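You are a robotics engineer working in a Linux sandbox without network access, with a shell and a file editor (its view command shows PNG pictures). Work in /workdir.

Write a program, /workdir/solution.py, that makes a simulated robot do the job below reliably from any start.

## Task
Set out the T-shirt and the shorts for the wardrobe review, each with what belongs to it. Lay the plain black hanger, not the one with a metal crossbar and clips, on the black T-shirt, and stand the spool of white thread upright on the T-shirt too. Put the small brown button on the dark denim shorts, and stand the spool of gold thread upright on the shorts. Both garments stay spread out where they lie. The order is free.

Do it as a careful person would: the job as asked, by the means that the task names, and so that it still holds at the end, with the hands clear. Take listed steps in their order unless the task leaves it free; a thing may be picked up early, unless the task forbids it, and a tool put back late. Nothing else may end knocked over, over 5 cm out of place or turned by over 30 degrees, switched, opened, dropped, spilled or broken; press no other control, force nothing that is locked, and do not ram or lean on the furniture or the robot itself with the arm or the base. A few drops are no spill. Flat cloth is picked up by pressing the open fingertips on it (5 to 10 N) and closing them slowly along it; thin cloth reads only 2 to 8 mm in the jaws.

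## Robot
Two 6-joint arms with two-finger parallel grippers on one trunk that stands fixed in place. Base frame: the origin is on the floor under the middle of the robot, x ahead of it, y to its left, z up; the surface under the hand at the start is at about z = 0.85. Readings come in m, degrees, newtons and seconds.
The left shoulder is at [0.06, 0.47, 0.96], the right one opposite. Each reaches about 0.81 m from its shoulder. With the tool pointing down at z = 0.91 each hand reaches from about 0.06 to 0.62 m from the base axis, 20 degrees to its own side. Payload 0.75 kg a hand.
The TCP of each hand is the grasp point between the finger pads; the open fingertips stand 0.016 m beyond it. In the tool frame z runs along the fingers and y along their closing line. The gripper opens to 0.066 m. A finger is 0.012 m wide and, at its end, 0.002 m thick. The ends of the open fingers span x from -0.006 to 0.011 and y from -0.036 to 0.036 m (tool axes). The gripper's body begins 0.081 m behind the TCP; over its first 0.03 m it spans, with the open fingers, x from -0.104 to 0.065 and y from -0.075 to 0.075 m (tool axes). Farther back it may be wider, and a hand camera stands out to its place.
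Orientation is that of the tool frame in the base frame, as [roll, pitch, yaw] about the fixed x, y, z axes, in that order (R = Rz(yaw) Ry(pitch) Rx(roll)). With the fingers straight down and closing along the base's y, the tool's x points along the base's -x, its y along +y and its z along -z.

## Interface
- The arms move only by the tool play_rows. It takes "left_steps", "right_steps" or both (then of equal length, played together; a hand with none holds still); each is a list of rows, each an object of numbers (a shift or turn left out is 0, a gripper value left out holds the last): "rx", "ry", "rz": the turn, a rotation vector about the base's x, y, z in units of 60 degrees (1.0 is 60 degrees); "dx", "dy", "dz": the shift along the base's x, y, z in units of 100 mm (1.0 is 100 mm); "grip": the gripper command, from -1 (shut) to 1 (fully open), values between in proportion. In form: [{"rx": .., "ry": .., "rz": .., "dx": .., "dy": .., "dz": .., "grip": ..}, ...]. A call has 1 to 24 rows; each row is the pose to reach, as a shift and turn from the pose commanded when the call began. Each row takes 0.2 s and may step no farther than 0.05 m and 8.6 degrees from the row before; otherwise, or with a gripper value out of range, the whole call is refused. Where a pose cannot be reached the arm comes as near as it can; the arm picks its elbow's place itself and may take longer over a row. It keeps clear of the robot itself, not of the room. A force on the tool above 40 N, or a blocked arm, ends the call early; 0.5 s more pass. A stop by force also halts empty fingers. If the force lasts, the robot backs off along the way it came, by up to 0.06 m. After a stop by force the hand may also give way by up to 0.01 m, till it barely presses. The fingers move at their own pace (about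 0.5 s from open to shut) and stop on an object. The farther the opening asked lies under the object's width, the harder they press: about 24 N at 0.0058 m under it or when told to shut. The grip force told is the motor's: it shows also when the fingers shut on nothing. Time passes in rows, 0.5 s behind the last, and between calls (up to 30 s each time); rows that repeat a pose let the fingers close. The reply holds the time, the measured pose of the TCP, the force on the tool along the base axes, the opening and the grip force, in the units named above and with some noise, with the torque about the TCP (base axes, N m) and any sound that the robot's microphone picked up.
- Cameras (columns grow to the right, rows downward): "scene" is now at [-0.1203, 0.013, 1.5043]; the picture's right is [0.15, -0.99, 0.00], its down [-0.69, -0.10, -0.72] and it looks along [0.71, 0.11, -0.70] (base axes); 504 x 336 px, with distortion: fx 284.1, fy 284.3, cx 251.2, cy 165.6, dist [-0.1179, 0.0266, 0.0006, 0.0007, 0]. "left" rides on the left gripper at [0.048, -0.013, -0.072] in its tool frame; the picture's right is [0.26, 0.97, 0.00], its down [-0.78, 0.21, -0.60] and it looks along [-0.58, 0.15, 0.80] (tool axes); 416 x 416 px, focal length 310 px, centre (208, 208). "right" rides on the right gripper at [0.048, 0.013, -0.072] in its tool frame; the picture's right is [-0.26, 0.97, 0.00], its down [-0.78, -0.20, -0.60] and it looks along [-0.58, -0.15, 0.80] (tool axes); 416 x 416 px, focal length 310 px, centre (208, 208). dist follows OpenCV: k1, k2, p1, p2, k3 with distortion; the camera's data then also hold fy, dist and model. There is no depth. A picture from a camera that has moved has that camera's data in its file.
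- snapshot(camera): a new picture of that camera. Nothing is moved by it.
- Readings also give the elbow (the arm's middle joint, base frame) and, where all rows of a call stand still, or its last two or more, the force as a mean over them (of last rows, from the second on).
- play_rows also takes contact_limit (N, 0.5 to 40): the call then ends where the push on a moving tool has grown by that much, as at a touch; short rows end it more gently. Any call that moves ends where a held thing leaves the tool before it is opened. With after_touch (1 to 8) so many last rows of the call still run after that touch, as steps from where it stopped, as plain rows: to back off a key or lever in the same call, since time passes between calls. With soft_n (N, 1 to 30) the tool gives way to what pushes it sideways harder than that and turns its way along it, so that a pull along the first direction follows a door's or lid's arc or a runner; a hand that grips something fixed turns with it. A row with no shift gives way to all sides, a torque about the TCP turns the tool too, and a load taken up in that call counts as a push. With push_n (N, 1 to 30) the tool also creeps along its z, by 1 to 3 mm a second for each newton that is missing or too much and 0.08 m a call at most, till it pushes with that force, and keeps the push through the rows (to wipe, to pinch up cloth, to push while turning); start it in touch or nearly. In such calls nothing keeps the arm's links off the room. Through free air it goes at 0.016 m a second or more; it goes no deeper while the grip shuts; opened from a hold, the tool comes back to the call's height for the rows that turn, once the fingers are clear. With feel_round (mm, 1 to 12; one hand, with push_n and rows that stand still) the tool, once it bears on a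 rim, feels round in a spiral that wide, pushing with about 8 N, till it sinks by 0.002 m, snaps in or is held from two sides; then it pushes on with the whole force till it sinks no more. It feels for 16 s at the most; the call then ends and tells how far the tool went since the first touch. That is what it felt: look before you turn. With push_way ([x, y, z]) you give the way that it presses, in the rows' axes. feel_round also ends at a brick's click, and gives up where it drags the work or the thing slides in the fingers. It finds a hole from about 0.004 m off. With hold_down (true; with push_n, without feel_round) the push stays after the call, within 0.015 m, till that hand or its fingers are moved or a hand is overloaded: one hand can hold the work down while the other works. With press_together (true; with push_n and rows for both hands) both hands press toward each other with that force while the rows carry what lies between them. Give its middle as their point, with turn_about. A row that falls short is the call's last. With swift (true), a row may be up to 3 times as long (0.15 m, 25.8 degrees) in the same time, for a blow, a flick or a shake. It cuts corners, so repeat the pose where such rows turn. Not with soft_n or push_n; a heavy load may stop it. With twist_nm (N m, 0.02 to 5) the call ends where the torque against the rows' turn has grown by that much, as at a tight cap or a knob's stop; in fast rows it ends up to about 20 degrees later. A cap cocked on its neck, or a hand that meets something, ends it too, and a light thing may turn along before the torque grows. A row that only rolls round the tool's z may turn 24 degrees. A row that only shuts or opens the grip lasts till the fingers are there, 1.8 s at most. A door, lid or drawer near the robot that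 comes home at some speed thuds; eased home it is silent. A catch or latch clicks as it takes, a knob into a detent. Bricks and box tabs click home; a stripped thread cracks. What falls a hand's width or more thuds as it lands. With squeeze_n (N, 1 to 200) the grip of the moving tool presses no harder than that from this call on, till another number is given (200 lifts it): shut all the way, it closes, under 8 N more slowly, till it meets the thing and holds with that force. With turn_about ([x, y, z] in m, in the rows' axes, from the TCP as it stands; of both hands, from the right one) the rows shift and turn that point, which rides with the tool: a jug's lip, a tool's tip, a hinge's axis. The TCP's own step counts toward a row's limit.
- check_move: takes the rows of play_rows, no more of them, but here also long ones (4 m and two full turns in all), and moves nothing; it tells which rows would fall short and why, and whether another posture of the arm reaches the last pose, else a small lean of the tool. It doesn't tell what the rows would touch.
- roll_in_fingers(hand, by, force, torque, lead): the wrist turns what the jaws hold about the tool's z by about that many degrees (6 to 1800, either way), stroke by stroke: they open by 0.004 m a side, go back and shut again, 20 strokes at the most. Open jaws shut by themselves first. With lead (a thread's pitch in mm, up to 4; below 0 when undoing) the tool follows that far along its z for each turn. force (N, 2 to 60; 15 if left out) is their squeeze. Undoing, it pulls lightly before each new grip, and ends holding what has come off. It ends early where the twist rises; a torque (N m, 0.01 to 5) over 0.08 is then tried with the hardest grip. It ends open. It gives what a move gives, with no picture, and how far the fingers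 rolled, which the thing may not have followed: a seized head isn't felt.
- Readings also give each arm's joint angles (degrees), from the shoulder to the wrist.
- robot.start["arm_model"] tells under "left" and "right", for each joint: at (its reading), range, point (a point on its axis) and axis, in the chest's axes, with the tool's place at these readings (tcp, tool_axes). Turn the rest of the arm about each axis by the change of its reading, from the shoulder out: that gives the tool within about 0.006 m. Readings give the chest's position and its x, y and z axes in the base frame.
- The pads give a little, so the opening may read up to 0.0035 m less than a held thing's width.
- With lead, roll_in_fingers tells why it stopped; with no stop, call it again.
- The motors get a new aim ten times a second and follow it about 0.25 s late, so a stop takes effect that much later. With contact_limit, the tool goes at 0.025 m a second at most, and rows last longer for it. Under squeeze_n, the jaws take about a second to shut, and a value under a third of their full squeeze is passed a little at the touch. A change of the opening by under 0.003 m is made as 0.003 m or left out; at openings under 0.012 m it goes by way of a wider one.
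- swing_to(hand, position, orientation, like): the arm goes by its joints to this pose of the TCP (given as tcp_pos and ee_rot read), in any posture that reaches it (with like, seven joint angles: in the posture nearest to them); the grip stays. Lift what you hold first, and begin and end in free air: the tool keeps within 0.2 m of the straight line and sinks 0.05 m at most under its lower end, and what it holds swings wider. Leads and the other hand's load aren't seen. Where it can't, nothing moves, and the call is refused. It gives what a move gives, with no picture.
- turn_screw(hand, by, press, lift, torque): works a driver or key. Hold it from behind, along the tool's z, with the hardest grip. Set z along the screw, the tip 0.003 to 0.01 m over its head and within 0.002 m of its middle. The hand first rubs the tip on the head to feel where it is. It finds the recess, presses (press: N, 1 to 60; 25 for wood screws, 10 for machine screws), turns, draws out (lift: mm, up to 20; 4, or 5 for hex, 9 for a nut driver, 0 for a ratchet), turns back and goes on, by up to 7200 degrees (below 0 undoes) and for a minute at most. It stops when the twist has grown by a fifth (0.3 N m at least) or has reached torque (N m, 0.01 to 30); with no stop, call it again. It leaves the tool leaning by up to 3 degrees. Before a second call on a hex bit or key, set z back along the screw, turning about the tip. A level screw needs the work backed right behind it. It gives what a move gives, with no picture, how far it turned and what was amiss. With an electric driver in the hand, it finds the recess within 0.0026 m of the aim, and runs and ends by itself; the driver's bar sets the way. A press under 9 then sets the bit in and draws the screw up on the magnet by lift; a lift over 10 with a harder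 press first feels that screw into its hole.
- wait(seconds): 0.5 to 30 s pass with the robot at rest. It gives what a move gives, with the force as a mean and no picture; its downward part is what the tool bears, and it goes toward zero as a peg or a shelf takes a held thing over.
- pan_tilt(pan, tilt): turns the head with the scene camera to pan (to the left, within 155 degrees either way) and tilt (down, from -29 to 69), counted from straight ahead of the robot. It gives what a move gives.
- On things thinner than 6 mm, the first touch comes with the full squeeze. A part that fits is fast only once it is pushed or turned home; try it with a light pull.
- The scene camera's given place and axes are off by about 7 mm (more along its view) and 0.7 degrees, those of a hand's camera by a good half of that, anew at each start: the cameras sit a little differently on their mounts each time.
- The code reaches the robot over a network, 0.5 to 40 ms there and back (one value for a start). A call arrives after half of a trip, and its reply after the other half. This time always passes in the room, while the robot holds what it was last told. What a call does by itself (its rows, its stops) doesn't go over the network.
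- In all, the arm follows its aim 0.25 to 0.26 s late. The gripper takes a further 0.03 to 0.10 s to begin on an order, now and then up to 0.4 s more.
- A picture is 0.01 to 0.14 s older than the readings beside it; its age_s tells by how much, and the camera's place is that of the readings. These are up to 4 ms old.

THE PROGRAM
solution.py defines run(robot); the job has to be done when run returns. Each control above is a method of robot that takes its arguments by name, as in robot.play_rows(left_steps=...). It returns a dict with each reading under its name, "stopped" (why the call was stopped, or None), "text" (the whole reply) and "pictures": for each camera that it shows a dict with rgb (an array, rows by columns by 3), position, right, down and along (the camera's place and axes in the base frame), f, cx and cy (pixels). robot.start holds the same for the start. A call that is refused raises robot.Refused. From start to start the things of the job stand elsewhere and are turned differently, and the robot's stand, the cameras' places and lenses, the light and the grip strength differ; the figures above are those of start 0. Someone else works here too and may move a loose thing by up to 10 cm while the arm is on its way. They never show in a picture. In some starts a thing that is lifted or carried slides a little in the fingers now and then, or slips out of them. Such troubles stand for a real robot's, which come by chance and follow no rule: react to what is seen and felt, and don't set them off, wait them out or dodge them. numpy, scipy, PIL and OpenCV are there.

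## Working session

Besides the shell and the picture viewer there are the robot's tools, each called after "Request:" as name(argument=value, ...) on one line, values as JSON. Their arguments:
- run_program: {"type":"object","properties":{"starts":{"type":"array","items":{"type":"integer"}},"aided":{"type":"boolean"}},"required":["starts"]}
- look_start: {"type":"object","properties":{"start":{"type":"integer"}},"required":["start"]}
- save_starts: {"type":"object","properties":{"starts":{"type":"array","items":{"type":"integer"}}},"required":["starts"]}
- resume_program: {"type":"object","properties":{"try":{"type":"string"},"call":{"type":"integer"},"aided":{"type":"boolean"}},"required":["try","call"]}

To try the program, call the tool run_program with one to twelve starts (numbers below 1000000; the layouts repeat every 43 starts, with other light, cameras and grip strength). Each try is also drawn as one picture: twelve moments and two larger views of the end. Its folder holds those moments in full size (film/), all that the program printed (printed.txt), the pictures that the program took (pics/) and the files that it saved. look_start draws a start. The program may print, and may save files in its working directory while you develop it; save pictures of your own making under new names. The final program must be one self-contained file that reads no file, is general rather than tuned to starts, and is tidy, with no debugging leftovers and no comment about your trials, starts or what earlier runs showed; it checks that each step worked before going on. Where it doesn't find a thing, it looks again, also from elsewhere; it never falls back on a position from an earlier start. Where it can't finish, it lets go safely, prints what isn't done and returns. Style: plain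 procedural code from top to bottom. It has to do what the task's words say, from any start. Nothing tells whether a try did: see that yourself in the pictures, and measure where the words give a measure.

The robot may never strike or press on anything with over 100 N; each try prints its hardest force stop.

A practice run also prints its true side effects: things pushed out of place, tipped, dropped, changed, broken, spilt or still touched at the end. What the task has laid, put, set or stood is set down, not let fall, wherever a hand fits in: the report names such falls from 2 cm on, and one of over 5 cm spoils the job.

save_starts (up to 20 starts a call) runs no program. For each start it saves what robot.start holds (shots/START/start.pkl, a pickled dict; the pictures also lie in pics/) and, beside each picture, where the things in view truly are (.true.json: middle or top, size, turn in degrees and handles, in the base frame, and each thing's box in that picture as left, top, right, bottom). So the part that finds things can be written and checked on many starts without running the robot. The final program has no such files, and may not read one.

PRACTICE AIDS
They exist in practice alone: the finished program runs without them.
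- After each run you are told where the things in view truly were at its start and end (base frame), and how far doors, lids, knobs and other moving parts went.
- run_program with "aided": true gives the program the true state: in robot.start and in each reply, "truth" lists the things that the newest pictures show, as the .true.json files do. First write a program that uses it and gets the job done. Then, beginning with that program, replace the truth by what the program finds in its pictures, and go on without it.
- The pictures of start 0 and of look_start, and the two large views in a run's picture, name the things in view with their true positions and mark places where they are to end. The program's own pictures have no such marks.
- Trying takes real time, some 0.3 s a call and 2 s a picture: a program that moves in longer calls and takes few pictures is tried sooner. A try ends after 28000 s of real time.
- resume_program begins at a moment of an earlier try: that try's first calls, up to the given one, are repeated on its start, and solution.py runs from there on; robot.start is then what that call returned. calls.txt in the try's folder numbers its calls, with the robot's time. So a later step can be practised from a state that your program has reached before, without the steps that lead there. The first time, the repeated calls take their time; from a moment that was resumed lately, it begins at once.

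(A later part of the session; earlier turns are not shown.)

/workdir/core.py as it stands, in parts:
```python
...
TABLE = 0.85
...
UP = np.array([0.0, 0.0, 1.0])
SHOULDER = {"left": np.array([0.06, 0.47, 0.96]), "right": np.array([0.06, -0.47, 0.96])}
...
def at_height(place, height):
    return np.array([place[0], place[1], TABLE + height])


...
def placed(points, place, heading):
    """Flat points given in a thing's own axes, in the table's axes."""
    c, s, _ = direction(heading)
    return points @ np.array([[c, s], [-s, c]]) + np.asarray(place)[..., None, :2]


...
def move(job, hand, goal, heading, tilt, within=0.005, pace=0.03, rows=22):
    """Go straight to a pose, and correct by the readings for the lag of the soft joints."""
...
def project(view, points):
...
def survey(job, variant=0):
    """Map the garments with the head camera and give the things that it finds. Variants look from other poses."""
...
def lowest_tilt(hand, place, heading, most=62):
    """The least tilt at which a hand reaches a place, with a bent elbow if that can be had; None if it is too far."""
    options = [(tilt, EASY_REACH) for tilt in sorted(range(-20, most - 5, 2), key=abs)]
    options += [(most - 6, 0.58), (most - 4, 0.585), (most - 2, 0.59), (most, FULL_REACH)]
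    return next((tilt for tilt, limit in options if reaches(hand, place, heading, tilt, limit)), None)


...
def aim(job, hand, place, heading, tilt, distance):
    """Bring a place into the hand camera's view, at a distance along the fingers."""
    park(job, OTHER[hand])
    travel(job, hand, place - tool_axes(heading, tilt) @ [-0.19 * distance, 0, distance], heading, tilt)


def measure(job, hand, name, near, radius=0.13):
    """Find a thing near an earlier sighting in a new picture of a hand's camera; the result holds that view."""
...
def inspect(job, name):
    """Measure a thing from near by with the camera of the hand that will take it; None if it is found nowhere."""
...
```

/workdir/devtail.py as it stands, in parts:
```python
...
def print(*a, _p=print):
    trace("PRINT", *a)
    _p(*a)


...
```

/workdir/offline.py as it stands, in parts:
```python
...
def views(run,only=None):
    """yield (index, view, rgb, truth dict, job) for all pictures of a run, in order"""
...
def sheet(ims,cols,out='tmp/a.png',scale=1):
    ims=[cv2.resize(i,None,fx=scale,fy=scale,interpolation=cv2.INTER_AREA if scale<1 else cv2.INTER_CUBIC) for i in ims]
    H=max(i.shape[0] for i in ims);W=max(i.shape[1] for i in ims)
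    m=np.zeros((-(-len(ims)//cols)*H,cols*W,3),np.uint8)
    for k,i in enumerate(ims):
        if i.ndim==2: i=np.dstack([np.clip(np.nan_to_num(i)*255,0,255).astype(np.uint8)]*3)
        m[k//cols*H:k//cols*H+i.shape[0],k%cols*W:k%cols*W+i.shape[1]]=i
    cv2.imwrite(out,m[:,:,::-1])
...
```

```bash
cd /workdir && sed -n 420,960p core.py
```

```text
        return cv2.warpAffine(image.astype(np.float32), warp, (side, side))

    shown, own = cut_out(~view.hidden), cut_out(own_colour(view, name))
    layers = np.stack([np.zeros_like(own)] + [cut_out(colour_of(view, part[3])) for part in PARTS[name]])
    rows, columns = np.indices(own.shape)
    across = unit(np.cross(ray, view.axes[1]))
    steps = np.array([across * 0.003, unit(np.cross(ray, across)) * 0.003, ray * 0.03])
    lean = unit(np.cross(axis, [0.6, 0.64, 0.48]))
    leans = np.array([lean, np.cross(axis, lean)]) * np.radians(sway)
    slack = 0.001 if view.camera == "scene" else 0.005 + 0.04 * distance
    angles = np.linspace(0, 2 * np.pi, 24, endpoint=False)
    pen = RADIUS[name] / (size * zoom)

    def overlap(middle, pole):
        pole = pole * np.sign(pole @ (view.position - middle))
        spoke = unit(np.cross(pole, across + 0.01 * lean))
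        ring = np.cos(angles)[:, None] * spoke + np.sin(angles)[:, None] * np.cross(pole, spoke)
        rims = np.array([[end * pole + (part[2] - pen) * ring for end in part[:2]] for part in PARTS[name]]) + middle
        outlines = ((project(view, rims) - corner) * zoom * 16).reshape(len(rims), -1, 2).astype(np.int32)
        labels = np.zeros(own.shape, np.uint8)
        for number, outline in enumerate(outlines, 1):
            cv2.fillConvexPoly(labels, cv2.convexHull(outline), number, shift=4)
        inside = labels > 0
        area = max(shown[inside].sum(), 0.5 * inside.sum(), 1)
        around = (cv2.dilate(labels, np.ones((25, 25), np.uint8)) > 0) & ~inside
        return layers[labels, rows, columns].sum() / (area + own[around].sum())

    def unpack(x):
        return centre + np.clip(x[:3], -12, 12) @ steps, unit(axis + x[3:] @ leans)

    def cost(x):
        middle, pole = unpack(x)
        off_level = 0 if rest is None else (middle[2] - TABLE - rest) / slack
        return 0.01 * (off_level ** 2 + x[3:] @ x[3:]) - overlap(middle, pole)

    x = np.zeros(5)
    for step in (1.0, -0.5):
        result = minimize(cost, x, method="Nelder-Mead",
                          options={"initial_simplex": x + step * np.eye(6, 5), "xatol": 0.03, "fatol": 5e-4})
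        x = result.x
    middle, pole = unpack(x)
    upright = abs(pole[2]) > 0.85
    return SimpleNamespace(name=name, place=middle, axis=pole, score=-result.fun, upright=upright,
                           level=middle[2] - TABLE - (HEIGHT[name] / 2 if upright else RADIUS[name]))


def find_small(view, name, near=None, radius=0.13, avoid=(), level=0.0):
    """Find a spool, standing or lying, or the button, on a surface at about this level; None where there is none."""
    half = level + HEIGHT[name] / 2
    ground = to_level(view, view.pixels, half)
    allowed = in_work_area(ground) & (gap(ground, np.array(avoid)) > 0.03)
    if near is not None:
        allowed &= np.linalg.norm((ground - near)[..., :2], axis=-1) < radius
    if not allowed.any():
        return None
    typical = np.median(ground[allowed], axis=0) if near is None else near
    size = 2 * RADIUS[name] * view.focal[0] / max((typical - view.position) @ view.axes[2], 0.08)
    own = (own_colour(view, name) * allowed).astype(np.float32)
    response = cv2.GaussianBlur(own, (0, 0), 0.35 * size) - 1.5 * cv2.GaussianBlur(own, (0, 0), 1.2 * size)
    if name == "gold spool":
        gold = cv2.GaussianBlur(view.colour["gold"].astype(np.float32), (0, 0), 0.6 * size)
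        response *= ramp(gold, 0.002, 0.012)
    peaks = allowed & (response > 0.12) & (response == cv2.dilate(response, np.ones((int(size) * 2 + 1,) * 2)))
    pixels = view.pixels[peaks][np.argsort(-response[peaks])[:4]]
    fits = [fit_shape(view, name, to_level(view, pixel, half), UP, half) for pixel in pixels]
    if near is not None:
        fits.append(fit_shape(view, name, at_height(near, half), UP, half))
    best = max(fits, key=lambda fit: fit.score, default=None)
    if best and name != "button" and best.score < 0.86:
        start = to_level(view, project(view, best.place), level + RADIUS[name])
        lying = max((fit_shape(view, name, start, direction(heading), level + RADIUS[name], 12)
                     for heading in range(0, 180, 45)), key=lambda fit: fit.score)
        best = lying if lying.score > best.score + 0.03 else best
    return best if best and best.score > (0.35 if view.camera == "scene" else 0.55) else None


def find_hanger(lines, eye, near=None):
    """Match the plain hanger's closed frame to a map of the thin lines that are seen from `eye`."""
    shown = np.isfinite(lines)
    lines = cv2.GaussianBlur(np.nan_to_num(lines), (0, 0), 1.0)
    allowed = True if near is None else np.linalg.norm(MAP - near.place[:2], axis=-1) < 0.13
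    best, span = (-1.0, None), int(0.22 / CELL)
    for heading in np.arange(0, 360, 3) if near is None else near.heading + np.arange(-30, 31, 3):
        stencil = np.zeros((2 * span + 1,) * 2, np.float32)
        np.add.at(stencil, tuple((placed(HANGER_FRAME, (0, 0), heading) / CELL + span).round().astype(int).T), 1)
        votes = cv2.filter2D(lines, -1, stencil, borderType=cv2.BORDER_CONSTANT) * allowed
        if votes.max() > best[0]:
            best = votes.max(), np.r_[MAP.reshape(-1, 2)[votes.argmax()], heading]

    def on_map(x):
        """The frame at a place and heading, raised and leaned a little for the camera's errors, as mapped."""
        points = placed(HANGER_FRAME, x[:2], x[2])
        height = TABLE + BAR_RADIUS + x[3] + HANGER_FRAME @ x[4:]
        return eye[:2] + (points - eye[:2]) * ((TABLE + CLOTH - eye[2]) / (height - eye[2]))[:, None]

    x = np.r_[best[1], 0, 0, 0]
    seen = read_map(shown.astype(float), on_map(x)) > 0.9
    if seen.sum() < 30:
        return None
    slack = np.array([0.003, 0.08, 0.08]) * (1 if eye[2] < TABLE + 0.5 else 0.1)
    for blur in (3.0, 1.5, 0.3):
        image = cv2.GaussianBlur(lines, (0, 0), blur) * np.hypot(blur, 1.2)
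        simplex = x + np.eye(7, 6) * [0.005, 0.005, 1.5, *(0.4 * slack)]
        x = minimize(lambda x: 0.01 * np.sum((x[3:] / slack) ** 2) - read_map(image, on_map(x)[seen]).mean(), x,
                     method="Nelder-Mead", options={"initial_simplex": simplex, "xatol": 0.01, "fatol": 1e-4}).x
    found, bar = seen & (read_map(lines, on_map(x)) > 0.22), HANGER_FRAME[:, 0] == 0
    if (found & bar).sum() < 12 or (found & ~bar).sum() < 15 or found.sum() < 0.55 * seen.sum():
        return None
    return SimpleNamespace(name="hanger", place=at_height(x, BAR_RADIUS + x[3]), heading=x[2], upright=True,
                           score=found.sum() / seen.sum())


def depth_inside(mask):
    """The distance to a mask's edge: positive within it, negative outside."""
    return CELL * (distance_transform_edt(mask) - distance_transform_edt(~mask))


def find_garments(light, warm):
    """The T-shirt and the shorts are the two large dark sheets; the denim is the bluer one."""
    dark = cv2.morphologyEx((light < -0.7).astype(np.uint8), cv2.MORPH_OPEN, np.ones((7, 7), np.uint8))
    count, labels = cv2.connectedComponents(dark)
    sheets = [binary_fill_holes(labels == number) for number in range(1, count)]
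    sheets = sorted((sheet for sheet in sheets if sheet.sum() * CELL ** 2 > 0.08), key=np.sum)[-2:]
    if len(sheets) < 2:
        return {}
    sheets.sort(key=lambda sheet: np.nanmedian(warm[sheet]))
    return {name: SimpleNamespace(inside=depth_inside(sheet), middle=MAP[sheet].mean(0))
            for name, sheet in zip(("shorts", "T-shirt"), sheets)}


def survey(job, variant=0):
    """Map the garments with the head camera and give the things that it finds. Variants look from other poses."""
    aside, tilt, pans = ((0, 48, (20, -22)), (15, 42, (-11, 10)), (-15, 54, (28, -31)))[variant % 3]
    for hand in SHOULDER:
        park(job, hand, aside)
    views = []
    for pan in pans:
        job.now = job.robot.pan_tilt(pan=pan, tilt=tilt)
        views.append(look(job, "scene"))
    off_centre = [from_above(view, np.linalg.norm(view.pixels - view.centre, axis=-1)) for view in views]
    first = np.nan_to_num(off_centre[0], nan=1e6) < np.nan_to_num(off_centre[1], nan=1e6)
    light, warm, lines = (np.where(first, *(from_above(view, getattr(view, layer)) for view in views))
                          for layer in ("light", "warm", "lines"))
    garments = find_garments(light, warm)
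    if garments:
        job.garments, job.cloth = garments, np.maximum(*(garment.inside for garment in garments.values()))
    things = {"hanger": find_hanger(lines, views[0].position)}
    for name in ("gold spool", "white spool", "button"):
        avoid = [things["gold spool"].place] if things.get("gold spool") else []
        fits = [find_small(view, name, avoid=avoid) for view in views]
        things[name] = max(filter(None, fits), key=lambda fit: fit.score, default=None)
    trace("survey", {k: v and (v.place.round(3), round(v.score, 2), bool(v.upright)) for k, v in things.items()})
    return {name: thing for name, thing in things.items() if thing}


# ---------------------------------------------------------------- planning

def outline(thing):
    """Flat points that cover a thing where it lies."""
    if thing.name == "hanger":
        return placed(HANGER_SHAPE, thing.place, thing.heading)
    return thing.place[None, :2]


def obstacles(job, name, tall=False):
    """Flat points that cover the other things, or only those of them that a carried thing would not pass over."""
    others = [thing for thing in job.things.values() if thing.name != name and (not tall or "spool" in thing.name)]
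    return np.vstack([np.empty((0, 2))] + [outline(thing) for thing in others])


def hand_outline(tilt):
    """Flat points under the low parts of a hand, x along its heading."""
    behind = np.linspace(0, 0.14 * np.sign(tilt) * ramp(abs(tilt), 15, 45), 5)
    return np.array([(-back, side * (0.03 + 0.25 * abs(back))) for back in behind for side in (-1, 0, 1)])


def lowest_tilt(hand, place, heading, most=62):
    """The least tilt at which a hand reaches a place, with a bent elbow if that can be had; None if it is too far."""
    options = [(tilt, EASY_REACH) for tilt in sorted(range(-20, most - 5, 2), key=abs)]
    options += [(most - 6, 0.58), (most - 4, 0.585), (most - 2, 0.59), (most, FULL_REACH)]
    return next((tilt for tilt, limit in options if reaches(hand, place, heading, tilt, limit)), None)


def choose_hand(thing):
    """The hand beside the thing's garment, unless the other one has to bring the thing nearer first."""
    hand = NEAR_HAND[GARMENT[thing.name]]
    limit = 0.735 if "spool" in thing.name and thing.upright else 0.66
    far, other = distance_from(hand, thing.place), distance_from(OTHER[hand], thing.place)
    return OTHER[hand] if far > limit and other < far - 0.015 else hand


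def grip_point(thing, heading, tilt):
    """Where the TCP goes: above the middle of a spool, and with the fingertips at the table for the button."""
    if thing.name == "button":
        return thing.place + (tip_drop(tilt) - HEIGHT["button"] / 2) * UP
    if thing.upright:
        return thing.place + (0.009 + 0.004 * ramp(tilt, 44, 56)) * UP
    return thing.place + (tip_drop(tilt) - 0.008) * UP + 0.006 * direction(heading) * (tilt < -25)


def tip_drop(tilt):
    """How far the lowest corner of the fingertips lies under the TCP."""
    return TIP * np.cos(np.radians(tilt)) + 0.005 * abs(np.sin(np.radians(tilt)))


def choose_grip(job, hand, thing, view):
    """The heading and tilt at which the hand reaches a small thing with its fingers clear of cloth and other things."""
    toward = radial(hand, thing.place)
    swings = np.arange(-80, 81, 20) if thing.upright else wrap(bearing(thing.axis) - toward + np.arange(0, 360, 90))
    options = []
    for swing in swings[abs(swings) < 95]:
        heading = toward + swing
        tilt = lowest_tilt(hand, thing.place + 0.012 * UP, heading, 62 if "spool" in thing.name and thing.upright else 46)
        if tilt is None:
            continue
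        crowding = ramp(-gap(placed(hand_outline(tilt), thing.place, heading), obstacles(job, thing.name)), -0.03, 0)
        cost = abs(swing) / 100 + abs(tilt) / 10 + 3 * crowding.max()
        if thing.name == "button":
            tips = np.array([(x, y) for x in (-0.008, 0.008) for y in (-0.026, -0.018, 0.018, 0.026)])
            cost += 6 * share_on_cloth(view, placed(tips, thing.place, heading), thing.place[2])
        elif not thing.upright:
            cost += 2 * (grip_width(thing, heading) > 0.03)
        options.append((cost, heading, tilt))
    if not options:
        raise Setback(f"the {thing.name} is out of reach")
    return min(options)[1:]


def grip_width(thing, heading):
    """A spool that lies across the hand's heading is taken by its ends."""
    by_ends = not thing.upright and abs(thing.axis @ direction(heading)) < 0.7
    return HEIGHT[thing.name] if by_ends else 2 * RADIUS[thing.name]


def share_on_cloth(view, points, level):
    pixels = project(view, np.c_[points, np.full(len(points), level)])
    return np.mean(map_coordinates(view.light, pixels.T[::-1], order=1) < -0.7)


def choose_spot(job, hand, name, merit, heading, tilt):
    """The place with the most merit among those that the hand reaches as it is and that other things leave free."""
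    spots = MAP[::3, ::3].reshape(-1, 2)
    spots = spots[reaches(hand, np.c_[spots, np.full(len(spots), TABLE + CARRY + 0.025)], heading, tilt)]
    spots = spots[np.argsort(-read_map(merit, spots))[:800]]
    room = gap(placed(hand_outline(tilt), spots, heading), obstacles(job, name)[::-1][::2]).min(-1)
    return spots[(read_map(merit, spots) + 2 * np.minimum(room, 0.06)).argmax()]


def on_garment(job, name):
    """The merit of each place for a small thing: well inside its garment, and better near the middle."""
    garment = job.garments[GARMENT[name]]
    return np.minimum(garment.inside, 0.09) - 0.15 * np.linalg.norm(MAP - garment.middle, axis=-1)


def on_wood(job, near):
    """The merit of each place for setting a thing down meanwhile: on bare wood, off the table's edge, near a place."""
    bare = np.minimum(np.minimum(-job.cloth, MAP[..., 0] - MAP_X[0] - 0.04), 0.07)
    return bare - 0.3 * np.linalg.norm(MAP - near[:2], axis=-1)


def choose_hanger_pose(job, hand, shape, heading, tilt):
    """The hand's place and heading at which the hanger lies wholly on the T-shirt, about its middle."""
    shirt = job.garments["T-shirt"]
    shape, others = shape[::3], obstacles(job, "hanger")
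    ticks = np.arange(-0.08, 0.081, 0.01)
    shifts = np.stack(np.meshgrid(ticks, ticks), -1).reshape(-1, 2)
    options = []
    for turned in radial(hand, shirt.middle) + np.arange(-90, 91, 5):
        spots = shirt.middle + shifts - placed(shape, (0, 0), turned).mean(0)
        points = placed(shape, spots, turned)
        score = (np.minimum(read_map(shirt.inside, points).min(-1), 0.055) - 0.3 * np.linalg.norm(shifts, axis=-1)
                 + np.minimum(gap(points, others).min(-1), 0.06) - abs(wrap(turned - heading)) / 20000
                 + reaches(hand, np.c_[spots, np.full(len(spots), TABLE + TIP + CARRY)], turned, tilt))
        options.append((score.max(), turned, spots[score.argmax()]))
    _, turned, spot = max(options, key=lambda option: option[0])
    return spot, turned


def plan_way(job, hand, name, shape, goal, heading):
    """Poses (x, y, heading) from here to the goal by way of one corner, which keep the shape off the spools."""
    start, heading0, tilt = tool_state(job, hand)
    ends = np.array([[*start[:2], heading0], [*goal[:2], heading0 + wrap(heading - heading0)]])
    others, ticks = obstacles(job, name, tall=True), np.arange(-0.18, 0.181, 0.03)
    options = []
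    for dx, dy, share in product(ticks, ticks, (0, -0.25, 0.25, -0.5, 0.5)):
        corner = ends.mean(0) + [dx, dy, share * (ends[1, 2] - ends[0, 2])]
        poses = np.vstack([np.linspace(ends[0], corner, 10), np.linspace(corner, ends[1], 10)])
        swept = np.array([placed(shape[::3], pose, pose[2]) for pose in poses])
        room = np.minimum(gap(swept, others), swept[..., 0] - MAP_X[0] + 0.06).min(-1)
        length = np.linalg.norm(np.diff(poses, axis=0) * [1, 1, 0.002], axis=-1).sum()
        cost = length + 3 * np.sum(ramp(-room, -0.07, 0) ** 2) + 0.01 * np.hypot(dx, dy)
        cost += 10 * (not reaches(hand, at_height(corner, start[2] - TABLE), corner[2], tilt, FULL_REACH))
        options.append((cost, corner))
    corners = [ends[0], min(options, key=lambda option: option[0])[1], ends[1]]
    return np.vstack([np.linspace(a, b, 2 + int(np.linalg.norm((b - a) * [1, 1, 0.003]) / 0.09))[1:]
                      for a, b in zip(corners, corners[1:])])


def hanger_grip(hand, hanger):
    """The point of the bottom bar, near its middle, and the heading and tilt at which the hand grips it."""
    heading = min((hanger.heading + 90, hanger.heading - 90), key=lambda h: abs(wrap(h - radial(hand, hanger.place))))
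    options = []
    for aside in np.arange(0, 0.151, 0.01):
        place = hanger.place - aside * direction(heading)
        tilt = lowest_tilt(hand, place + (TIP + CARRY) * UP, heading, 46)
        if tilt is not None:
            options.append((abs(tilt) + 2e4 * aside ** 2, place + (tip_drop(tilt) - BAR_RADIUS) * UP, tilt))
    if not options:
        raise Setback("the hanger is out of reach")
    _, place, tilt = min(options, key=lambda option: option[0])
    return place, heading, tilt


# ---------------------------------------------------------------- looking with the hands

def aim(job, hand, place, heading, tilt, distance):
    """Bring a place into the hand camera's view, at a distance along the fingers."""
    park(job, OTHER[hand])
    travel(job, hand, place - tool_axes(heading, tilt) @ [-0.19 * distance, 0, distance], heading, tilt)


def measure(job, hand, name, near, radius=0.13):
    """Find a thing near an earlier sighting in a new picture of a hand's camera; the result holds that view."""
    view = look(job, hand)
    if name == "hanger":
        found = find_hanger(from_above(view, view.lines), view.position, near if radius <= 0.13 else None)
    else:
        avoid = [other.place for other in job.things.values() if "spool" in other.name and other.name != name]
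        found = find_small(view, name, near.place, radius, avoid, near.level)
    trace("  seen", name, found and (found.place.round(4), round(found.heading, 1) if name == "hanger" else found.axis.round(2), round(found.score, 2)),
          round(job.mount[hand].quality, 2))
    if found:
        found.view = view
    return found


def sightings(job, name):
    """Where a thing may be: as last known, as the head camera sees it, as the hand cameras see it from on high."""
    if name in job.things:
        yield job.things[name]
    for variant in (1, 2):
        yield survey(job, variant).get(name)
    for y, x in product(np.arange(0.55, -0.8, -0.26), (0.33, 0.62)):
        hand, near = "left" if y > 0 else "right", SimpleNamespace(place=at_height((x, y), 0), level=0)
        aim(job, hand, near.place, radial(hand, near.place), 15, 0.24)
        yield measure(job, hand, name, near, radius=0.22)


def inspect(job, name):
    """Measure a thing from near by with the camera of the hand that will take it; None if it is found nowhere."""
    for guess in filter(None, sightings(job, name)):
        hand = choose_hand(guess)
        if name == "hanger":
            place, heading, tilt = hanger_grip(hand, guess)
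            aim(job, hand, place - 0.09 * direction(heading), heading, min(tilt, 10), 0.17)
        else:
            heading = radial(hand, guess.place)
            tilt = lowest_tilt(hand, guess.place, heading)
            aim(job, hand, guess.place, heading, 40 if tilt is None else min(tilt, 40), 0.13)
        found = measure(job, hand, name, guess)
        if found:
            job.things[name] = found
            return found
    return None


def in_place(job, thing):
    """Whether a thing lies or stands as it should, with all of it on its garment."""
    inside = read_map(job.garments[GARMENT[thing.name]].inside, outline(thing)).min()
    if thing.name == "button" and inside > -0.02 and hasattr(thing, "view") and inside < 0.05:
        ring = np.array([0.026 * direction(heading)[:2] for heading in range(0, 360, 20)])
        return share_on_cloth(thing.view, ring + thing.place[:2], thing.place[2]) == 1
    return thing.upright and inside > (0.015 if thing.name == "hanger" else 0.05)


# ---------------------------------------------------------------- handling

def reach_table(job, hand, goal, opening):
    """Bring the narrowed fingertips down to the table, but stay just over cloth so as not to pinch it."""
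    set_opening(job, hand, opening)
    touch_down(job, hand, goal)
    if read_map(job.cloth, goal[None])[0] > 0:
        level = tool_pose(job, hand)[0][2]
        shift(job, hand, 0.012 * UP, pace=0.01)
        ease_down(job, hand, level + 0.003)


def close_on(job, hand, thing, width):
    """Shut the fingers, and check by the opening that they hold something of this width."""
    opening = set_opening(job, hand, 0, rows=6)
    mark(job, hand, f"closed {thing.name} {opening}")
    if not width - 0.0055 < opening < width + 0.004:
        set_opening(job, hand, opening + 0.016, rows=6)
        raise Setback(f"the {thing.name} is not in the fingers")
    place, heading, _ = tool_state(job, hand)
    level = place[2] - CLOTH * (read_map(job.cloth, place[None])[0] > 0)
    job.load = SimpleNamespace(hand=hand, thing=thing, opening=opening, place=place, heading=heading, level=level)


def carry(job, shape, goal, heading):
    """Lift the load just clear of the table, and take it over the goal."""
    load = job.load
    start, heading0, tilt = tool_state(job, load.hand)
    height = load.level + CARRY - TABLE
    move(job, load.hand, at_height(start, height), heading0, tilt, within=0.006, pace=0.015)
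    for pose in plan_way(job, load.hand, load.thing.name, shape, goal, heading):
        move(job, load.hand, at_height(pose, height), pose[2], tilt, within=0.012, pace=0.02)
        trace("    leg", tool_pose(job, load.hand)[0], job.now[load.hand + "_width"], job.now[load.hand + "_joint angles"])
        if not holding(job):
            raise Setback(f"the {load.thing.name} has slipped out")
    mark(job, load.hand, "carried")


def holding(job):
    return job.load and job.now[job.load.hand + "_width"] > job.load.opening - 0.0035


def release(job):
    """Open the fingers a little, and note where that leaves the load."""
    load, job.load = job.load, None
    place, heading, _ = tool_state(job, load.hand)
    turn = heading - load.heading
    load.thing.place = np.r_[placed((load.thing.place - load.place)[None, :2], place, turn)[0], load.thing.place[2]]
    if load.thing.name == "hanger":
        load.thing.heading += turn
    if job.now[load.hand + "_width"] > load.opening - 0.0035:
        mark(job, load.hand, "release")
        set_opening(job, load.hand, load.opening + 0.016, rows=6)


def set_down(job):
    """Lower the load to the cloth's level and let go. It is never pressed on, as that would ruck the cloth up."""
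    place = tool_pose(job, job.load.hand)[0]
    ease_down(job, job.load.hand, job.load.level + HAIR + CLOTH * (read_map(job.cloth, place[None])[0] > -0.03))
    release(job)


def pick_small(job, hand, thing, heading, tilt):
    """Close in on a spool or the button, measuring it again on the way, and grip it."""
    name = thing.name
    aim(job, hand, thing.place, heading, tilt, 0.05)
    closer = measure(job, hand, name, thing)
    if not closer or np.linalg.norm(closer.place - thing.place) > 0.03 or closer.upright != thing.upright:
        job.things[name] = closer or thing
        raise Setback(f"the {name} has moved")
    thing = job.things[name] = closer
    hover = 0.01 * UP * (name == "button")
    move(job, hand, grip_point(thing, heading, tilt) + hover, heading, tilt, within=0.003, pace=0.015)
    if tilt <= 30 and (last := measure(job, hand, name, thing)):
        job.things[name] = last
        if np.linalg.norm(last.place - thing.place) > 0.014:
            raise Setback(f"the {name} has moved")
        thing = last
        move(job, hand, grip_point(thing, heading, tilt) + hover, heading, tilt, within=0.003, pace=0.015)
    if name == "button":
        reach_table(job, hand, grip_point(thing, heading, tilt), 0.036)
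    close_on(job, hand, thing, grip_width(thing, heading))


def move_small(job, thing):
    """Take a standing spool or the button to its garment, or to where the hand beside that garment reaches it."""
    hand, near_hand = thing.view.camera, NEAR_HAND[GARMENT[thing.name]]
    heading, tilt = choose_grip(job, hand, thing, thing.view)
    pick_small(job, hand, thing, heading, tilt)
    merit = on_garment(job, thing.name) if hand == near_hand else on_wood(job, np.array([0.4, 0.0]))
    carry(job, hand_outline(tilt), choose_spot(job, hand, thing.name, merit, heading, tilt), heading)
    set_down(job)


def move_hanger(job, hanger):
    """Take the hanger by the middle of its bottom bar and lay it on the T-shirt."""
    hand = hanger.view.camera
    place, heading, tilt = hanger_grip(hand, hanger)
    aim(job, hand, place, heading, tilt, 0.05)
    closer = measure(job, hand, "hanger", hanger)
    if not closer:
        raise Setback("the hanger has moved")
    across, along = placed((closer.place - hanger.place)[None, :2], (0, 0), -closer.heading)[0]
    if abs(across) > 0.025 or abs(along) > 0.05 or abs(wrap(closer.heading - hanger.heading)) > 6:
        job.things["hanger"] = closer
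        raise Setback("the hanger has moved")
    hanger.place, hanger.heading = hanger.place + across * direction(closer.heading), closer.heading
    place, heading, tilt = hanger_grip(hand, hanger)
    move(job, hand, place + 0.012 * UP, heading, tilt, within=0.003, pace=0.015)
    reach_table(job, hand, place, 0.036)
    close_on(job, hand, hanger, 2 * BAR_RADIUS)
    shape = placed(outline(hanger) - job.load.place[:2], (0, 0), -job.load.heading)
    carry(job, shape, *choose_hanger_pose(job, hand, shape, heading, tilt))
    set_down(job)


def stand_up(job, thing):
    raise Setback("lying")


def recover(job):
    """After a setback, set down what is still held and draw the hands clear."""
    steps = [set_down] if holding(job) else []
    steps += [lambda job: job.load and release(job)] + [lambda job, hand=hand: withdraw(job, hand) for hand in SHOULDER]
    for step in steps:
        try:
            step(job)
        except (Setback, job.robot.Refused) as reason:
            print("While getting clear:", reason)


def set_out(job, name):
    """Look at a thing and take the next step with it until it is seen in place. Tell whether it was so at once."""
    for attempt in range(7):
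        try:
            thing = inspect(job, name)
            if not thing or in_place(job, thing):
                return thing and attempt == 0
            (move_hanger if name == "hanger" else move_small if thing.upright else stand_up)(job, thing)
        except (Setback, job.robot.Refused) as reason:
            print(f"Setback with the {name}: {reason}")
            recover(job)
    return False


def run(robot):
    job = SimpleNamespace(robot=robot, now=robot.start, wood={}, garments={}, things={}, load=None, parked=set(),
                          mount={hand: SimpleNamespace(lit=0, offset=np.zeros(3), quality=0) for hand in SHOULDER})
    undone = list(GARMENT)
    for attempt in range(3):
        try:
            seen = survey(job, 0 if job.garments else attempt)
            if job.garments:
                job.things = {**seen, **job.things}
                undone = [name for name in GARMENT
                          if not (name in seen and in_place(job, seen[name]) and in_place(job, job.things[name]))]
                undone = [name for name in undone if not set_out(job, name)]
            for hand in SHOULDER:
                park(job, hand)
        except (Setback, robot.Refused) as reason:
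            print("Setback:", reason)
            recover(job)
        if not undone:
            print("Done.")
            return
    print("Not done:", ", ".join(undone))
```

```bash
cd /workdir && cat devtail.py && cat exp1.py && cat build.sh ed.py tr.sh showlog.py pics.py offline.py && ls runs
```

```text
# ---------------------------------------------------------------- development logger
import pickle as _pickle, traceback as _tb
_LOG, _TXT = [], []


def trace(*a):
    t = " ".join(map(str, a)).replace("array", "").replace("np.float64", "")
    _TXT.append(f"[{len(_LOG)}] " + t)


def mark(job, hand, tag):
    if "truth" not in job.robot.start:
        return trace("MARK", tag, tool_pose(job, hand)[0])
    r = job.robot.snapshot(camera=hand)
    p, axes = tool_pose(job, hand)
    held = [t for t in r.get("truth", []) if np.linalg.norm(p - t["centre"]) < (0.2 if "hanger" in t["name"] else 0.04) and "shorts" not in t["name"] and "black" not in t["name"]]
    trace("MARK", tag, p, [(((t["centre"] - p) * 1000).round(1), t["tilt"], t["foot_top_z"]) for t in held])


def print(*a, _p=print):
    trace("PRINT", *a)
    _p(*a)


class _Logger:
    def __init__(self, robot):
        self._r, self.start, self.Refused = robot, robot.start, robot.Refused
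        _LOG.append(("start", {}, robot.start))

    def __getattr__(self, name):
        def call(**kw):
            r = getattr(self._r, name)(**kw)
            _LOG.append((name, kw, r))
            return r
        return call


_run = run


def run(robot):
    try:
        _run(_Logger(robot))
    except Exception:
        print(_tb.format_exc()[-600:])
    finally:
        _pickle.dump(_LOG, open("log.pkl", "wb"))
        open("trace.txt", "w").write("\n".join(_TXT) + "\n")

def _run(robot):
    job = SimpleNamespace(robot=robot, now=robot.start, parked=set())
    hand = "right"
    job.now = robot.wait(seconds=0.5)
    out = []
    def tr():
        T = {t["name"]: t for t in robot.snapshot(camera=hand)["truth"]}
        g = T["T-shirt hanger"]
        out.append((round(job.now["time"]), g["tilt"], round(1000 * (g["centre"][2] - tool_pose(job, hand)[0][2]))))
    tr()
    shift(job, hand, 0.07 * UP, pace=0.015)
    tr()
    for i in range(14):
        job.now = robot.wait(seconds=1.5)
        tr()
    for i in range(10):
        shift(job, hand, np.array([0, 0.07, 0]) * (-1) ** (i + 1), within=0.015, pace=0.02)
        tr()
    print(out)
#!/bin/bash
cd /workdir && cat core.py devtail.py > solution.py && python3 -c "import solution"
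s=open('/workdir/core.py').read()
def rep(a,b,n=1):
    global s
    assert s.count(a)>=1,a
    s=s.replace(a,b) if n==0 else s.replace(a,b,n)
def between(a,b,new):
    global s
    i=s.index(a); j=s.index(b,i) if b else len(s)
    s=s[:i]+new+s[j:]
def save(): open('/workdir/core.py','w').write(s)
#!/bin/bash
# tr.sh run from to
awk -v a=${2:-0} -v b=${3:-9999} '{n=substr($1,2)+0; if(n>=a&&n<=b)print}' /workdir/runs/$1/trace.txt | sed 's/  */ /g; s/[()]//g; s/np.True_/T/g' | cut -c1-${4:-150}
import pickle,sys,numpy as np
L=pickle.load(open(f'runs/{sys.argv[1]}/log.pkl','rb')); a,b=int(sys.argv[2]),int(sys.argv[3])
for i in range(a,min(b,len(L))):
    n,kw,r=L[i]
    if n!='play_rows': print(i,n,kw); continue
    h=[k for k in kw if k.endswith('steps')][0][:-6]; row=kw[h+'_steps'][-1]
    print(i,h[0],len(kw[h+'_steps']),'cmd',[round(row.get(k,0)*100,1) for k in('dx','dy','dz')],round(row['grip'],2) if 'grip' in row else '',r[h+'_tcp_pos'],'F',r[h+'_contact_force'],r.get(h+'_mean force',''),r[h+'_width'],r['stopped'] or '')
import pickle,sys,numpy as np,cv2
# usage: pics.py out cols scale run:idx run:idx ...   (idx = log index, or the last picture before it)
ims=[];cache={}
for a in sys.argv[4:]:
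    run,idxs=a.split(':')
    L=cache.setdefault(run,pickle.load(open(f'runs/{run}/log.pkl','rb')))
    for i in idxs.split(','):
        i=min(int(i),len(L)-1)
        while L[i][0]!='snapshot': i-=1
        im=list(L[i][2]['pictures'].values())[0]['rgb'][:,:,::-1].copy()
        s=float(sys.argv[3]); im=cv2.resize(im,None,fx=s,fy=s,interpolation=cv2.INTER_AREA if s<1 else cv2.INTER_CUBIC)
        cv2.putText(im,f'{run[4:]}:{i}',(3,14),0,.5,(0,0,255),1); ims.append(im)
c=int(sys.argv[2]);H=max(i.shape[0] for i in ims);W=max(i.shape[1] for i in ims)
m=np.zeros((-(-len(ims)//c)*H,c*W,3),np.uint8)
for k,i in enumerate(ims): m[k//c*H:k//c*H+i.shape[0],k%c*W:k%c*W+i.shape[1]]=i
cv2.imwrite(sys.argv[1],m)
import pickle,numpy as np,cv2,time
from types import SimpleNamespace as NS
import core as C
C.trace=lambda *a:None
class Fake:
    def __init__(s): s.r=None
    def snapshot(s,camera): return s.r
def newjob():
    j=NS(robot=Fake(),now=None,wood={},mount={h:NS(lit=0,offset=np.zeros(3),quality=0) for h in C.SHOULDER},cloth=np.full(C.MAP.shape[:2],-1.0),things={})
    j.scene=j
    return j
def views(run,only=None):
    """yield (index, view, rgb, truth dict, job) for all pictures of a run, in order"""
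    L=pickle.load(open(f'runs/{run}/log.pkl','rb')); job=newjob(); seen=[]
    for i,(n,kw,r) in enumerate(L):
        if n!='snapshot': job.now=r; continue
        job.robot.r=r; v=C.look(job,kw['camera'])
        if kw['camera']=='scene' and len(seen)<2:
            seen.append(v)
            if len(seen)==2:
                l=[C.from_above(s,s.light) for s in seen]; w=[C.from_above(s,s.warm) for s in seen]
                f=np.isfinite(l[0])&~(np.isfinite(l[1])&(C.MAP[...,1]<0))
                G=C.find_garments(np.where(f,*l),np.where(f,*w))
                if G: job.cloth=np.maximum(*(g.inside for g in G.values())); job.garments=G
        yield i,v,r['pictures'][kw['camera']]['rgb'],{t['name']:t for t in r.get('truth',[])},job
def draw(view,rgb,f):
    im=rgb.copy()
    if f is None: return im
    if f.name=='hanger':
        P=C.placed(C.HANGER_SHAPE,f.place,f.heading); 
        for u in C.project(view,np.c_[P,np.full(len(P),f.place[2])]): cv2.circle(im,(int(u[0]),int(u[1])),1,(255,0,0),-1)
        return im
    a=f.axis; s=C.unit(np.cross(a,[.6,.64,.48])); t=np.linspace(0,6.283,30)[:,None]
    for e in(-1,1):
        P=f.place+e*C.HEIGHT[f.name]/2*a+C.RADIUS[f.name]*(np.cos(t)*s+np.sin(t)*np.cross(a,s))
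        cv2.polylines(im,[(C.project(view,P)*16).astype(np.int32)],True,(255,0,0),1,cv2.LINE_AA,4)
    return im
def sheet(ims,cols,out='tmp/a.png',scale=1):
    ims=[cv2.resize(i,None,fx=scale,fy=scale,interpolation=cv2.INTER_AREA if scale<1 else cv2.INTER_CUBIC) for i in ims]
    H=max(i.shape[0] for i in ims);W=max(i.shape[1] for i in ims)
    m=np.zeros((-(-len(ims)//cols)*H,cols*W,3),np.uint8)
    for k,i in enumerate(ims):
        if i.ndim==2: i=np.dstack([np.clip(np.nan_to_num(i)*255,0,255).astype(np.uint8)]*3)
        m[k//cols*H:k//cols*H+i.shape[0],k%cols*W:k%cols*W+i.shape[1]]=i
    cv2.imwrite(out,m[:,:,::-1])
TN={'white spool':'thread spool','gold spool':'gold topstitching thread','button':'button','hanger':'T-shirt hanger'}
002_start1
003_start0
004_start0
005_start1
005_start11
005_start2
005_start4
005_start7
005_start8
006_start0
007_start0
008_start0
009_start1
009_start10
009_start2
009_start8
010_start1
010_start10
010_start3
010_start5
010_start6
010_start8
011_start6
```

```bash
cd /workdir && cat runs/011_start6/printed.txt | cut -c1-900; ./tr.sh 010_start6 0 60 170; python3 showlog.py 010_start6 5 45 | cut -c1-150; head -50 runs/010_start6/calls.txt | cut -c1-80
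```

```text
[(48, 90, -14), (51, 108, -47), (53, 108, -48), (55, 108, -48), (57, 108, -48), (59, 108, -48), (61, 108, -48), (63, 108, -49), (65, 109, -49), (67, 109, -50), (69, 109, -49), (71, 109, -50), (74, 109, -50), (76, 109, -50), (78, 109, -50), (80, 109, -51), (81, 111, -53), (83, 113, -57), (84, 111, -53), (86, 113, -57), (88, 111, -54), (89, 112, -57), (91, 111, -54), (92, 112, -56), (94, 111, -54), (96, 112, -56)]
[9] survey {'hanger': [ 0.348, -0.105, 0.854], 0.96, True, 'gold spool': [0.32 , 0.244, 0.871], 0.83, True, 'white spool': [ 0.631, -0.161, 0.871], 0.83, True, 'button': 
[12] seen hanger [ 0.348 , -0.1097, 0.8531], -1.8, 1.0 1.0
[14] seen hanger [ 0.3567, -0.1066, 0.8532], -3.3, 1.0 1.0
[27] MARK closed hanger 0.005 [ 0.3541 -0.1068 0.8683] [[106.9, -2.2, -14.3], 90, [0.85, 0.858]]
[31] leg [ 0.3358 -0.151 0.9043] 0.005 [48.9, 16.9, 0.0, 97.9, 0.6, 63.7, -38.6]
[32] leg [ 0.3694 -0.2241 0.8984] 0.005 [38.1, 13.4, 0.0, 104.4, 0.7, 61.5, -41.3]
[33] leg [ 0.3988 -0.295 0.8967] 0.005 [27.0, 11.2, 0.0, 108.1, 0.6, 60.0, -43.7]
[34] leg [ 0.4297 -0.3651 0.8992] 0.005 [15.5, 11.4, 0.0, 107.2, 0.8, 60.5, -47.2]
[35] leg [ 0.4662 -0.4331 0.9022] 0.005 [4.8, 14.9, 0.0, 101.3, 0.9, 62.7, -49.5]
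[36] leg [ 0.4968 -0.5046 0.8962] 0.005 [-4.8, 20.8, 0.0, 93.6, 0.8, 64.9, -50.6]
[37] MARK carried [ 0.4968 -0.5046 0.8962] [[ 72.2, -79.4, -28.2], 98, [0.84, 0.895]]
[44] MARK release [ 0.4998 -0.5053 0.8768] [[ 72.2, -80.7, -11.8], 90, [0.858, 0.872]]
[52] seen hanger [ 0.5222, -0.4707, 0.8539], -42.0, 0.91 1.0
[55] seen white spool [ 0.6371, -0.1757, 0.8649], [ 0.04, -0.04, 1. ], 0.96 1.0
[57] seen white spool [ 0.6441, -0.177 , 0.8663], [ 0.01, -0.05, 1. ], 0.96 1.0
5 pan_tilt {'pan': 20, 'tilt': 48}
6 snapshot {'camera': 'scene'}
7 pan_tilt {'pan': -22, 'tilt': 48}
8 snapshot {'camera': 'scene'}
9 r 23 cmd [127.6, 360.8, -36.9]  [0.2873, -0.3942, 1.0535] F [-9.3, -4.2, -6.5]  0.066 
10 r 8 cmd [61.2, 167.3, -17.5]  [0.3498, -0.2276, 1.0343] F [-11.0, -10.7, -8.0]  0.066 
11 snapshot {'camera': 'right'}
12 r 7 cmd [-2.1, 108.4, -119.2]  [0.3475, -0.1223, 0.9134] F [-9.6, -13.0, -0.6]  0.066 
13 snapshot {'camera': 'right'}
14 r 4 cmd [9.0, 12.1, -36.3]  [0.3558, -0.1107, 0.8774] F [-9.9, -12.6, 0.7]  0.066 
15 r 5 cmd [0, 0, 0] 0.09 [0.3569, -0.1099, 0.8774] F [-8.6, -11.3, -0.3] [-9.88, -13.27, 0.1] 0.036 
16 r 2 cmd [-0.2, -0.1, -2.0]  [0.3567, -0.1095, 0.8771] F [-6.8, -10.8, 2.0]  0.036 
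17 r 2 cmd [-0.0, -0.0, -2.0]  [0.3574, -0.1088, 0.8762] F [-5.8, -8.5, 2.3]  0.036 
18 r 2 cmd [-0.0, -0.0, -2.0]  [0.3575, -0.1082, 0.8745] F [-4.7, -5.9, 3.0]  0.036 
19 r 2 cmd [-0.4, -0.8, -2.0]  [0.3584, -0.1074, 0.8745] F [2.8, 2.7, 5.5]  0.036 
20 r 2 cmd [-0.0, -0.0, -2.0]  [0.3582, -0.107, 0.873] F [2.5, 1.4, 5.4]  0.036 
21 r 2 cmd [-0.7, -1.0, -2.0]  [0.3577, -0.1077, 0.8709] F [3.0, 2.3, 5.7]  0.036 
22 r 2 cmd [-0.5, -1.0, -2.0]  [0.3575, -0.1079, 0.8695] F [4.7, 6.3, 10.8]  0.036 
23 r 2 cmd [-0.4, -0.9, -2.0]  [0.3575, -0.108, 0.8695] F [8.5, 10.8, 14.3]  0.036 
24 r 2 cmd [-0.0, -0.0, -2.0]  [0.3576, -0.108, 0.8695] F [4.3, 4.1, 16.1]  0.0362 
25 r 8 cmd [0, 0, 0] -1.0 [0.3541, -0.1068, 0.8683] F [-8.0, -5.2, 9.5] [-2.01, -0.22, 12.52] 0.005 
26 snapshot {'camera': 'right'}
27 r 3 cmd [0.0, 0.0, 28.0]  [0.3524, -0.1124, 0.876] F [-6.2, -6.1, -7.5]  0.005 
28 r 3 cmd [1.7, 5.6, 20.3]  [0.355, -0.109, 0.8897] F [-0.8, -2.2, -8.7]  0.005 
29 r 2 cmd [-0.9, 2.2, 6.6]  [0.3557, -0.1061, 0.8968] F [2.5, 2.0, -7.4]  0.005 
30 r 4 cmd [-19.6, -49.3, -0.5]  [0.3358, -0.151, 0.9043] F [10.9, 13.9, -1.4]  0.005 
31 r 6 cmd [32.4, -74.3, -8.0]  [0.3694, -0.2241, 0.8984] F [13.1, 11.4, -1.7]  0.005 
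32 r 5 cmd [30.8, -71.0, -2.1]  [0.3988, -0.295, 0.8967] F [12.4, 7.9, -2.4]  0.005 
33 r 6 cmd [33.5, -70.0, -0.4]  [0.4297, -0.3651, 0.8992] F [-8.3, -0.8, -6.1]  0.005 
34 r 5 cmd [34.7, -69.7, -2.9]  [0.4662, -0.4331, 0.9022] F [-15.0, -0.1, -2.6]  0.005 
35 r 5 cmd [30.3, -71.6, -5.9]  [0.4968, -0.5046, 0.8962] F [-16.6, 2.5, -2.1]  0.005 
36 snapshot {'camera': 'right'}
37 r 2 cmd [0.0, 0.0, -8.0]  [0.4989, -0.505, 0.8916] F [-1.2, 1.4, 5.1]  0.005 
38 r 2 cmd [0.0, 0.0, -6.1]  [0.5004, -0.5052, 0.8863] F [4.6, 0.0, 6.9]  0.005 
39 r 2 cmd [0.0, 0.0, -4.0]  [0.4993, -0.5052, 0.8828] F [2.0, 0.3, 5.4]  0.005 
40 r 2 cmd [0.0, 0.0, -2.6]  [0.499, -0.5052, 0.8806] F [3.6, 0.5, 6.4]  0.005 
41 r 2 cmd [0.0, 0.0, -1.7]  [0.4993, -0.5052, 0.8787] F [3.5, -0.4, 5.8]  0.005 
42 r 2 cmd [0.0, 0.0, -1.5]  [0.4998, -0.5053, 0.8768] F [3.6, 0.0, 6.1]  0.005 
43 snapshot {'camera': 'right'}
44 r 8 cmd [0, 0, 0] -0.36 [0.4988, -0.5058, 0.8745] F [4.7, 0.2, 3.7] [2.1, 0.55, 3.92] 0.0211 
1 5.1 s play_rows
2 7.9 s play_rows
3 13.0 s play_rows
4 16.0 s play_rows
5 17.3 s pan_tilt
6 17.3 s snapshot
7 18.9 s pan_tilt
8 18.9 s snapshot
9 27.0 s play_rows
10 29.2 s play_rows
11 29.2 s snapshot
12 31.3 s play_rows
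13 31.3 s snapshot
14 32.8 s play_rows
15 34.8 s play_rows
16 35.7 s play_rows
17 36.7 s play_rows
18 37.6 s play_rows
19 38.5 s play_rows
20 39.5 s play_rows
21 40.4 s play_rows
22 41.4 s play_rows
23 42.3 s play_rows
24 43.3 s play_rows
25 46.6 s play_rows
26 46.7 s snapshot
27 47.9 s play_rows
28 49.0 s play_rows
29 50.0 s play_rows
30 51.6 s play_rows
31 53.3 s play_rows
32 54.9 s play_rows
33 56.6 s play_rows
34 58.2 s play_rows
35 59.7 s play_rows
36 59.7 s snapshot
37 60.7 s play_rows
38 61.6 s play_rows
39 62.6 s play_rows
40 63.5 s play_rows
41 64.5 s play_rows
42 65.4 s play_rows
43 65.5 s snapshot
44 67.8 s play_rows
45 69.5 s play_rows
46 70.7 s play_rows
47 72.2 s play_rows
48 73.6 s play_rows
49 75.5 s play_rows
50 76.5 s play_rows
```

```bash
cd /workdir && cat > exp1.py <<'EOF'

def _run(robot):
    job = SimpleNamespace(robot=robot, now=robot.start, wood={}, garments={}, things={}, load=None, parked=set(),
                          mount={hand: SimpleNamespace(lit=0, offset=np.zeros(3), quality=0) for hand in SHOULDER})
    job.things = survey(job)
    hand = "right"
    hanger = inspect(job, "hanger")
    heading = hanger.heading + 90
    def neck(h, aside):
        return at_height(placed(np.array([[0.108, -aside]]), h.place, h.heading)[0], h.place[2] - TABLE)
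    tilt = lowest_tilt(hand, neck(hanger, 0.01) + 0.044 * UP, heading, 46)
    aim(job, hand, neck(hanger, 0.01), heading, tilt, 0.1)
    h2 = measure(job, hand, "hanger", hanger)
    aim(job, hand, neck(hanger, 0.01), heading, tilt, 0.05)
    h3 = measure(job, hand, "hanger", hanger)
    move(job, hand, neck(hanger, 0.01) + 0.024 * UP, heading, tilt, within=0.003, pace=0.015)
    h4 = measure(job, hand, "hanger", hanger)
    print(tilt, [h and neck(h, 0).round(4) for h in (hanger, h2, h3, h4)])
EOF
cat core.py devtail.py exp1.py > solution.py
```

```text
(no output)
```

Request:
run_program(starts=[6], aided=true)

```text
start 6: the program ran to its end; ended at 34 s after 17 calls; force stops 0; side effects: none; picture: runs/012_start6/film.png
truly, at the start (base frame, m): T-shirt hanger middle [0.466, -0.11, 0.854], turned -90.0 degrees; black T-shirt middle [0.548, -0.57, 0.852], its own corners (two of the hem, then the upper outer ends) [[0.26, -0.335, 0.852], [0.26, -0.805, 0.852], [0.728, -0.88, 0.851], [0.728, -0.261, 0.851]], the middle of its top edge [0.812, -0.57, 0.852], 100% lying open; thread spool middle [0.643, -0.168, 0.871], turned -57.0 degrees; button middle [0.352, 0.14, 0.852], turned -114.0 degrees; denim shorts middle [0.649, 0.25, 0.853], its own corners (two of the hem, then the upper outer ends) [[0.463, 0.513, 0.852], [0.463, -0.013, 0.852], [0.837, 0.051, 0.855], [0.837, 0.448, 0.859]], the middle of its top edge [0.837, 0.25, 0.852], 100% lying open; gold topstitching thread middle [0.328, 0.236, 0.871], turned -107.0 degrees
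truly, at the end (base frame, m): T-shirt hanger middle [0.466, -0.11, 0.854], turned -90.0 degrees; black T-shirt middle [0.548, -0.57, 0.852], its own corners (two of the hem, then the upper outer ends) [[0.26, -0.335, 0.852], [0.26, -0.805, 0.852], [0.728, -0.88, 0.851], [0.728, -0.261, 0.851]], the middle of its top edge [0.812, -0.57, 0.852], 100% lying open; button middle [0.352, 0.14, 0.852], turned -114.0 degrees; denim shorts middle [0.649, 0.25, 0.853], its own corners (two of the hem, then the upper outer ends) [[0.463, 0.513, 0.852], [0.463, -0.013, 0.852], [0.837, 0.051, 0.855], [0.837, 0.448, 0.859]], the middle of its top edge [0.837, 0.25, 0.852], 100% lying open; gold topstitching thread middle [0.328, 0.236, 0.871], turned -107.0 degrees
0 [array([ 0.4559, -0.1132,  0.8531]), None, None, None]
```

```bash
cd /workdir && python3 pics.py tmp/a.png 3 1.1 012_start6:13,15,17
```

```text
(no output)
```

View /workdir/tmp/a.png

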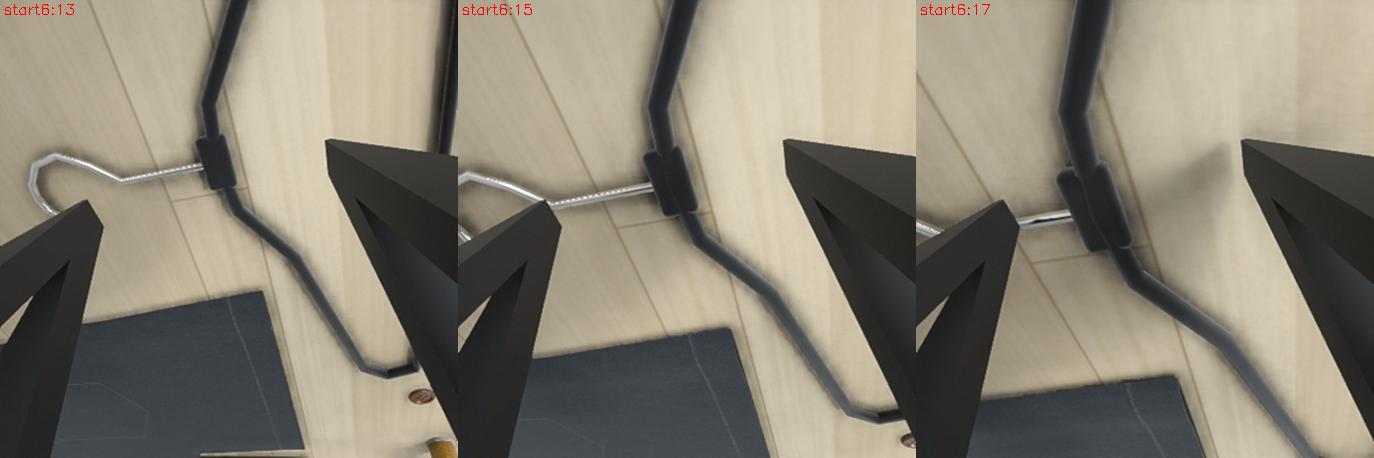

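```bash
cd /workdir && cat > t7.py <<'EOF'
import offline as O, core as C, numpy as np, cv2, sys
ims=[]
for i,v,rgb,T,job in O.views(sys.argv[1]):
    if v.camera=='scene' or i<12: continue
    t=T['T-shirt hanger']; c=np.array(t['centre'])
    xs=c[0]+np.arange(0.05,-0.05,-0.00025); ys=c[1]+np.arange(0.05,-0.05,-0.00025)
    P=np.stack(np.meshgrid(xs,ys,indexing='ij'),-1); P=np.dstack([P,np.full(P.shape[:2],0.854)])
    im=cv2.remap(rgb,C.project(v,P).astype(np.float32),None,cv2.INTER_LINEAR)
    im=(255*(im/255.)**0.6).astype(np.uint8)
    for k in range(0,400,40): im[k,::4]=(255,0,0); im[::4,k]=(255,0,0)
    ims.append(im); print(i,c,t.get('size'),v.position.round(3))
O.sheet(ims,3)
EOF
python3 t7.py 012_start6
```

```text
13 [ 0.466 -0.11   0.854] [0.427, 0.008, 0.223] [ 0.435 -0.185  1.015]
15 [ 0.466 -0.11   0.854] [0.427, 0.008, 0.223] [ 0.437 -0.176  0.974]
17 [ 0.466 -0.11   0.854] [0.427, 0.008, 0.223] [ 0.436 -0.165  0.941]
```

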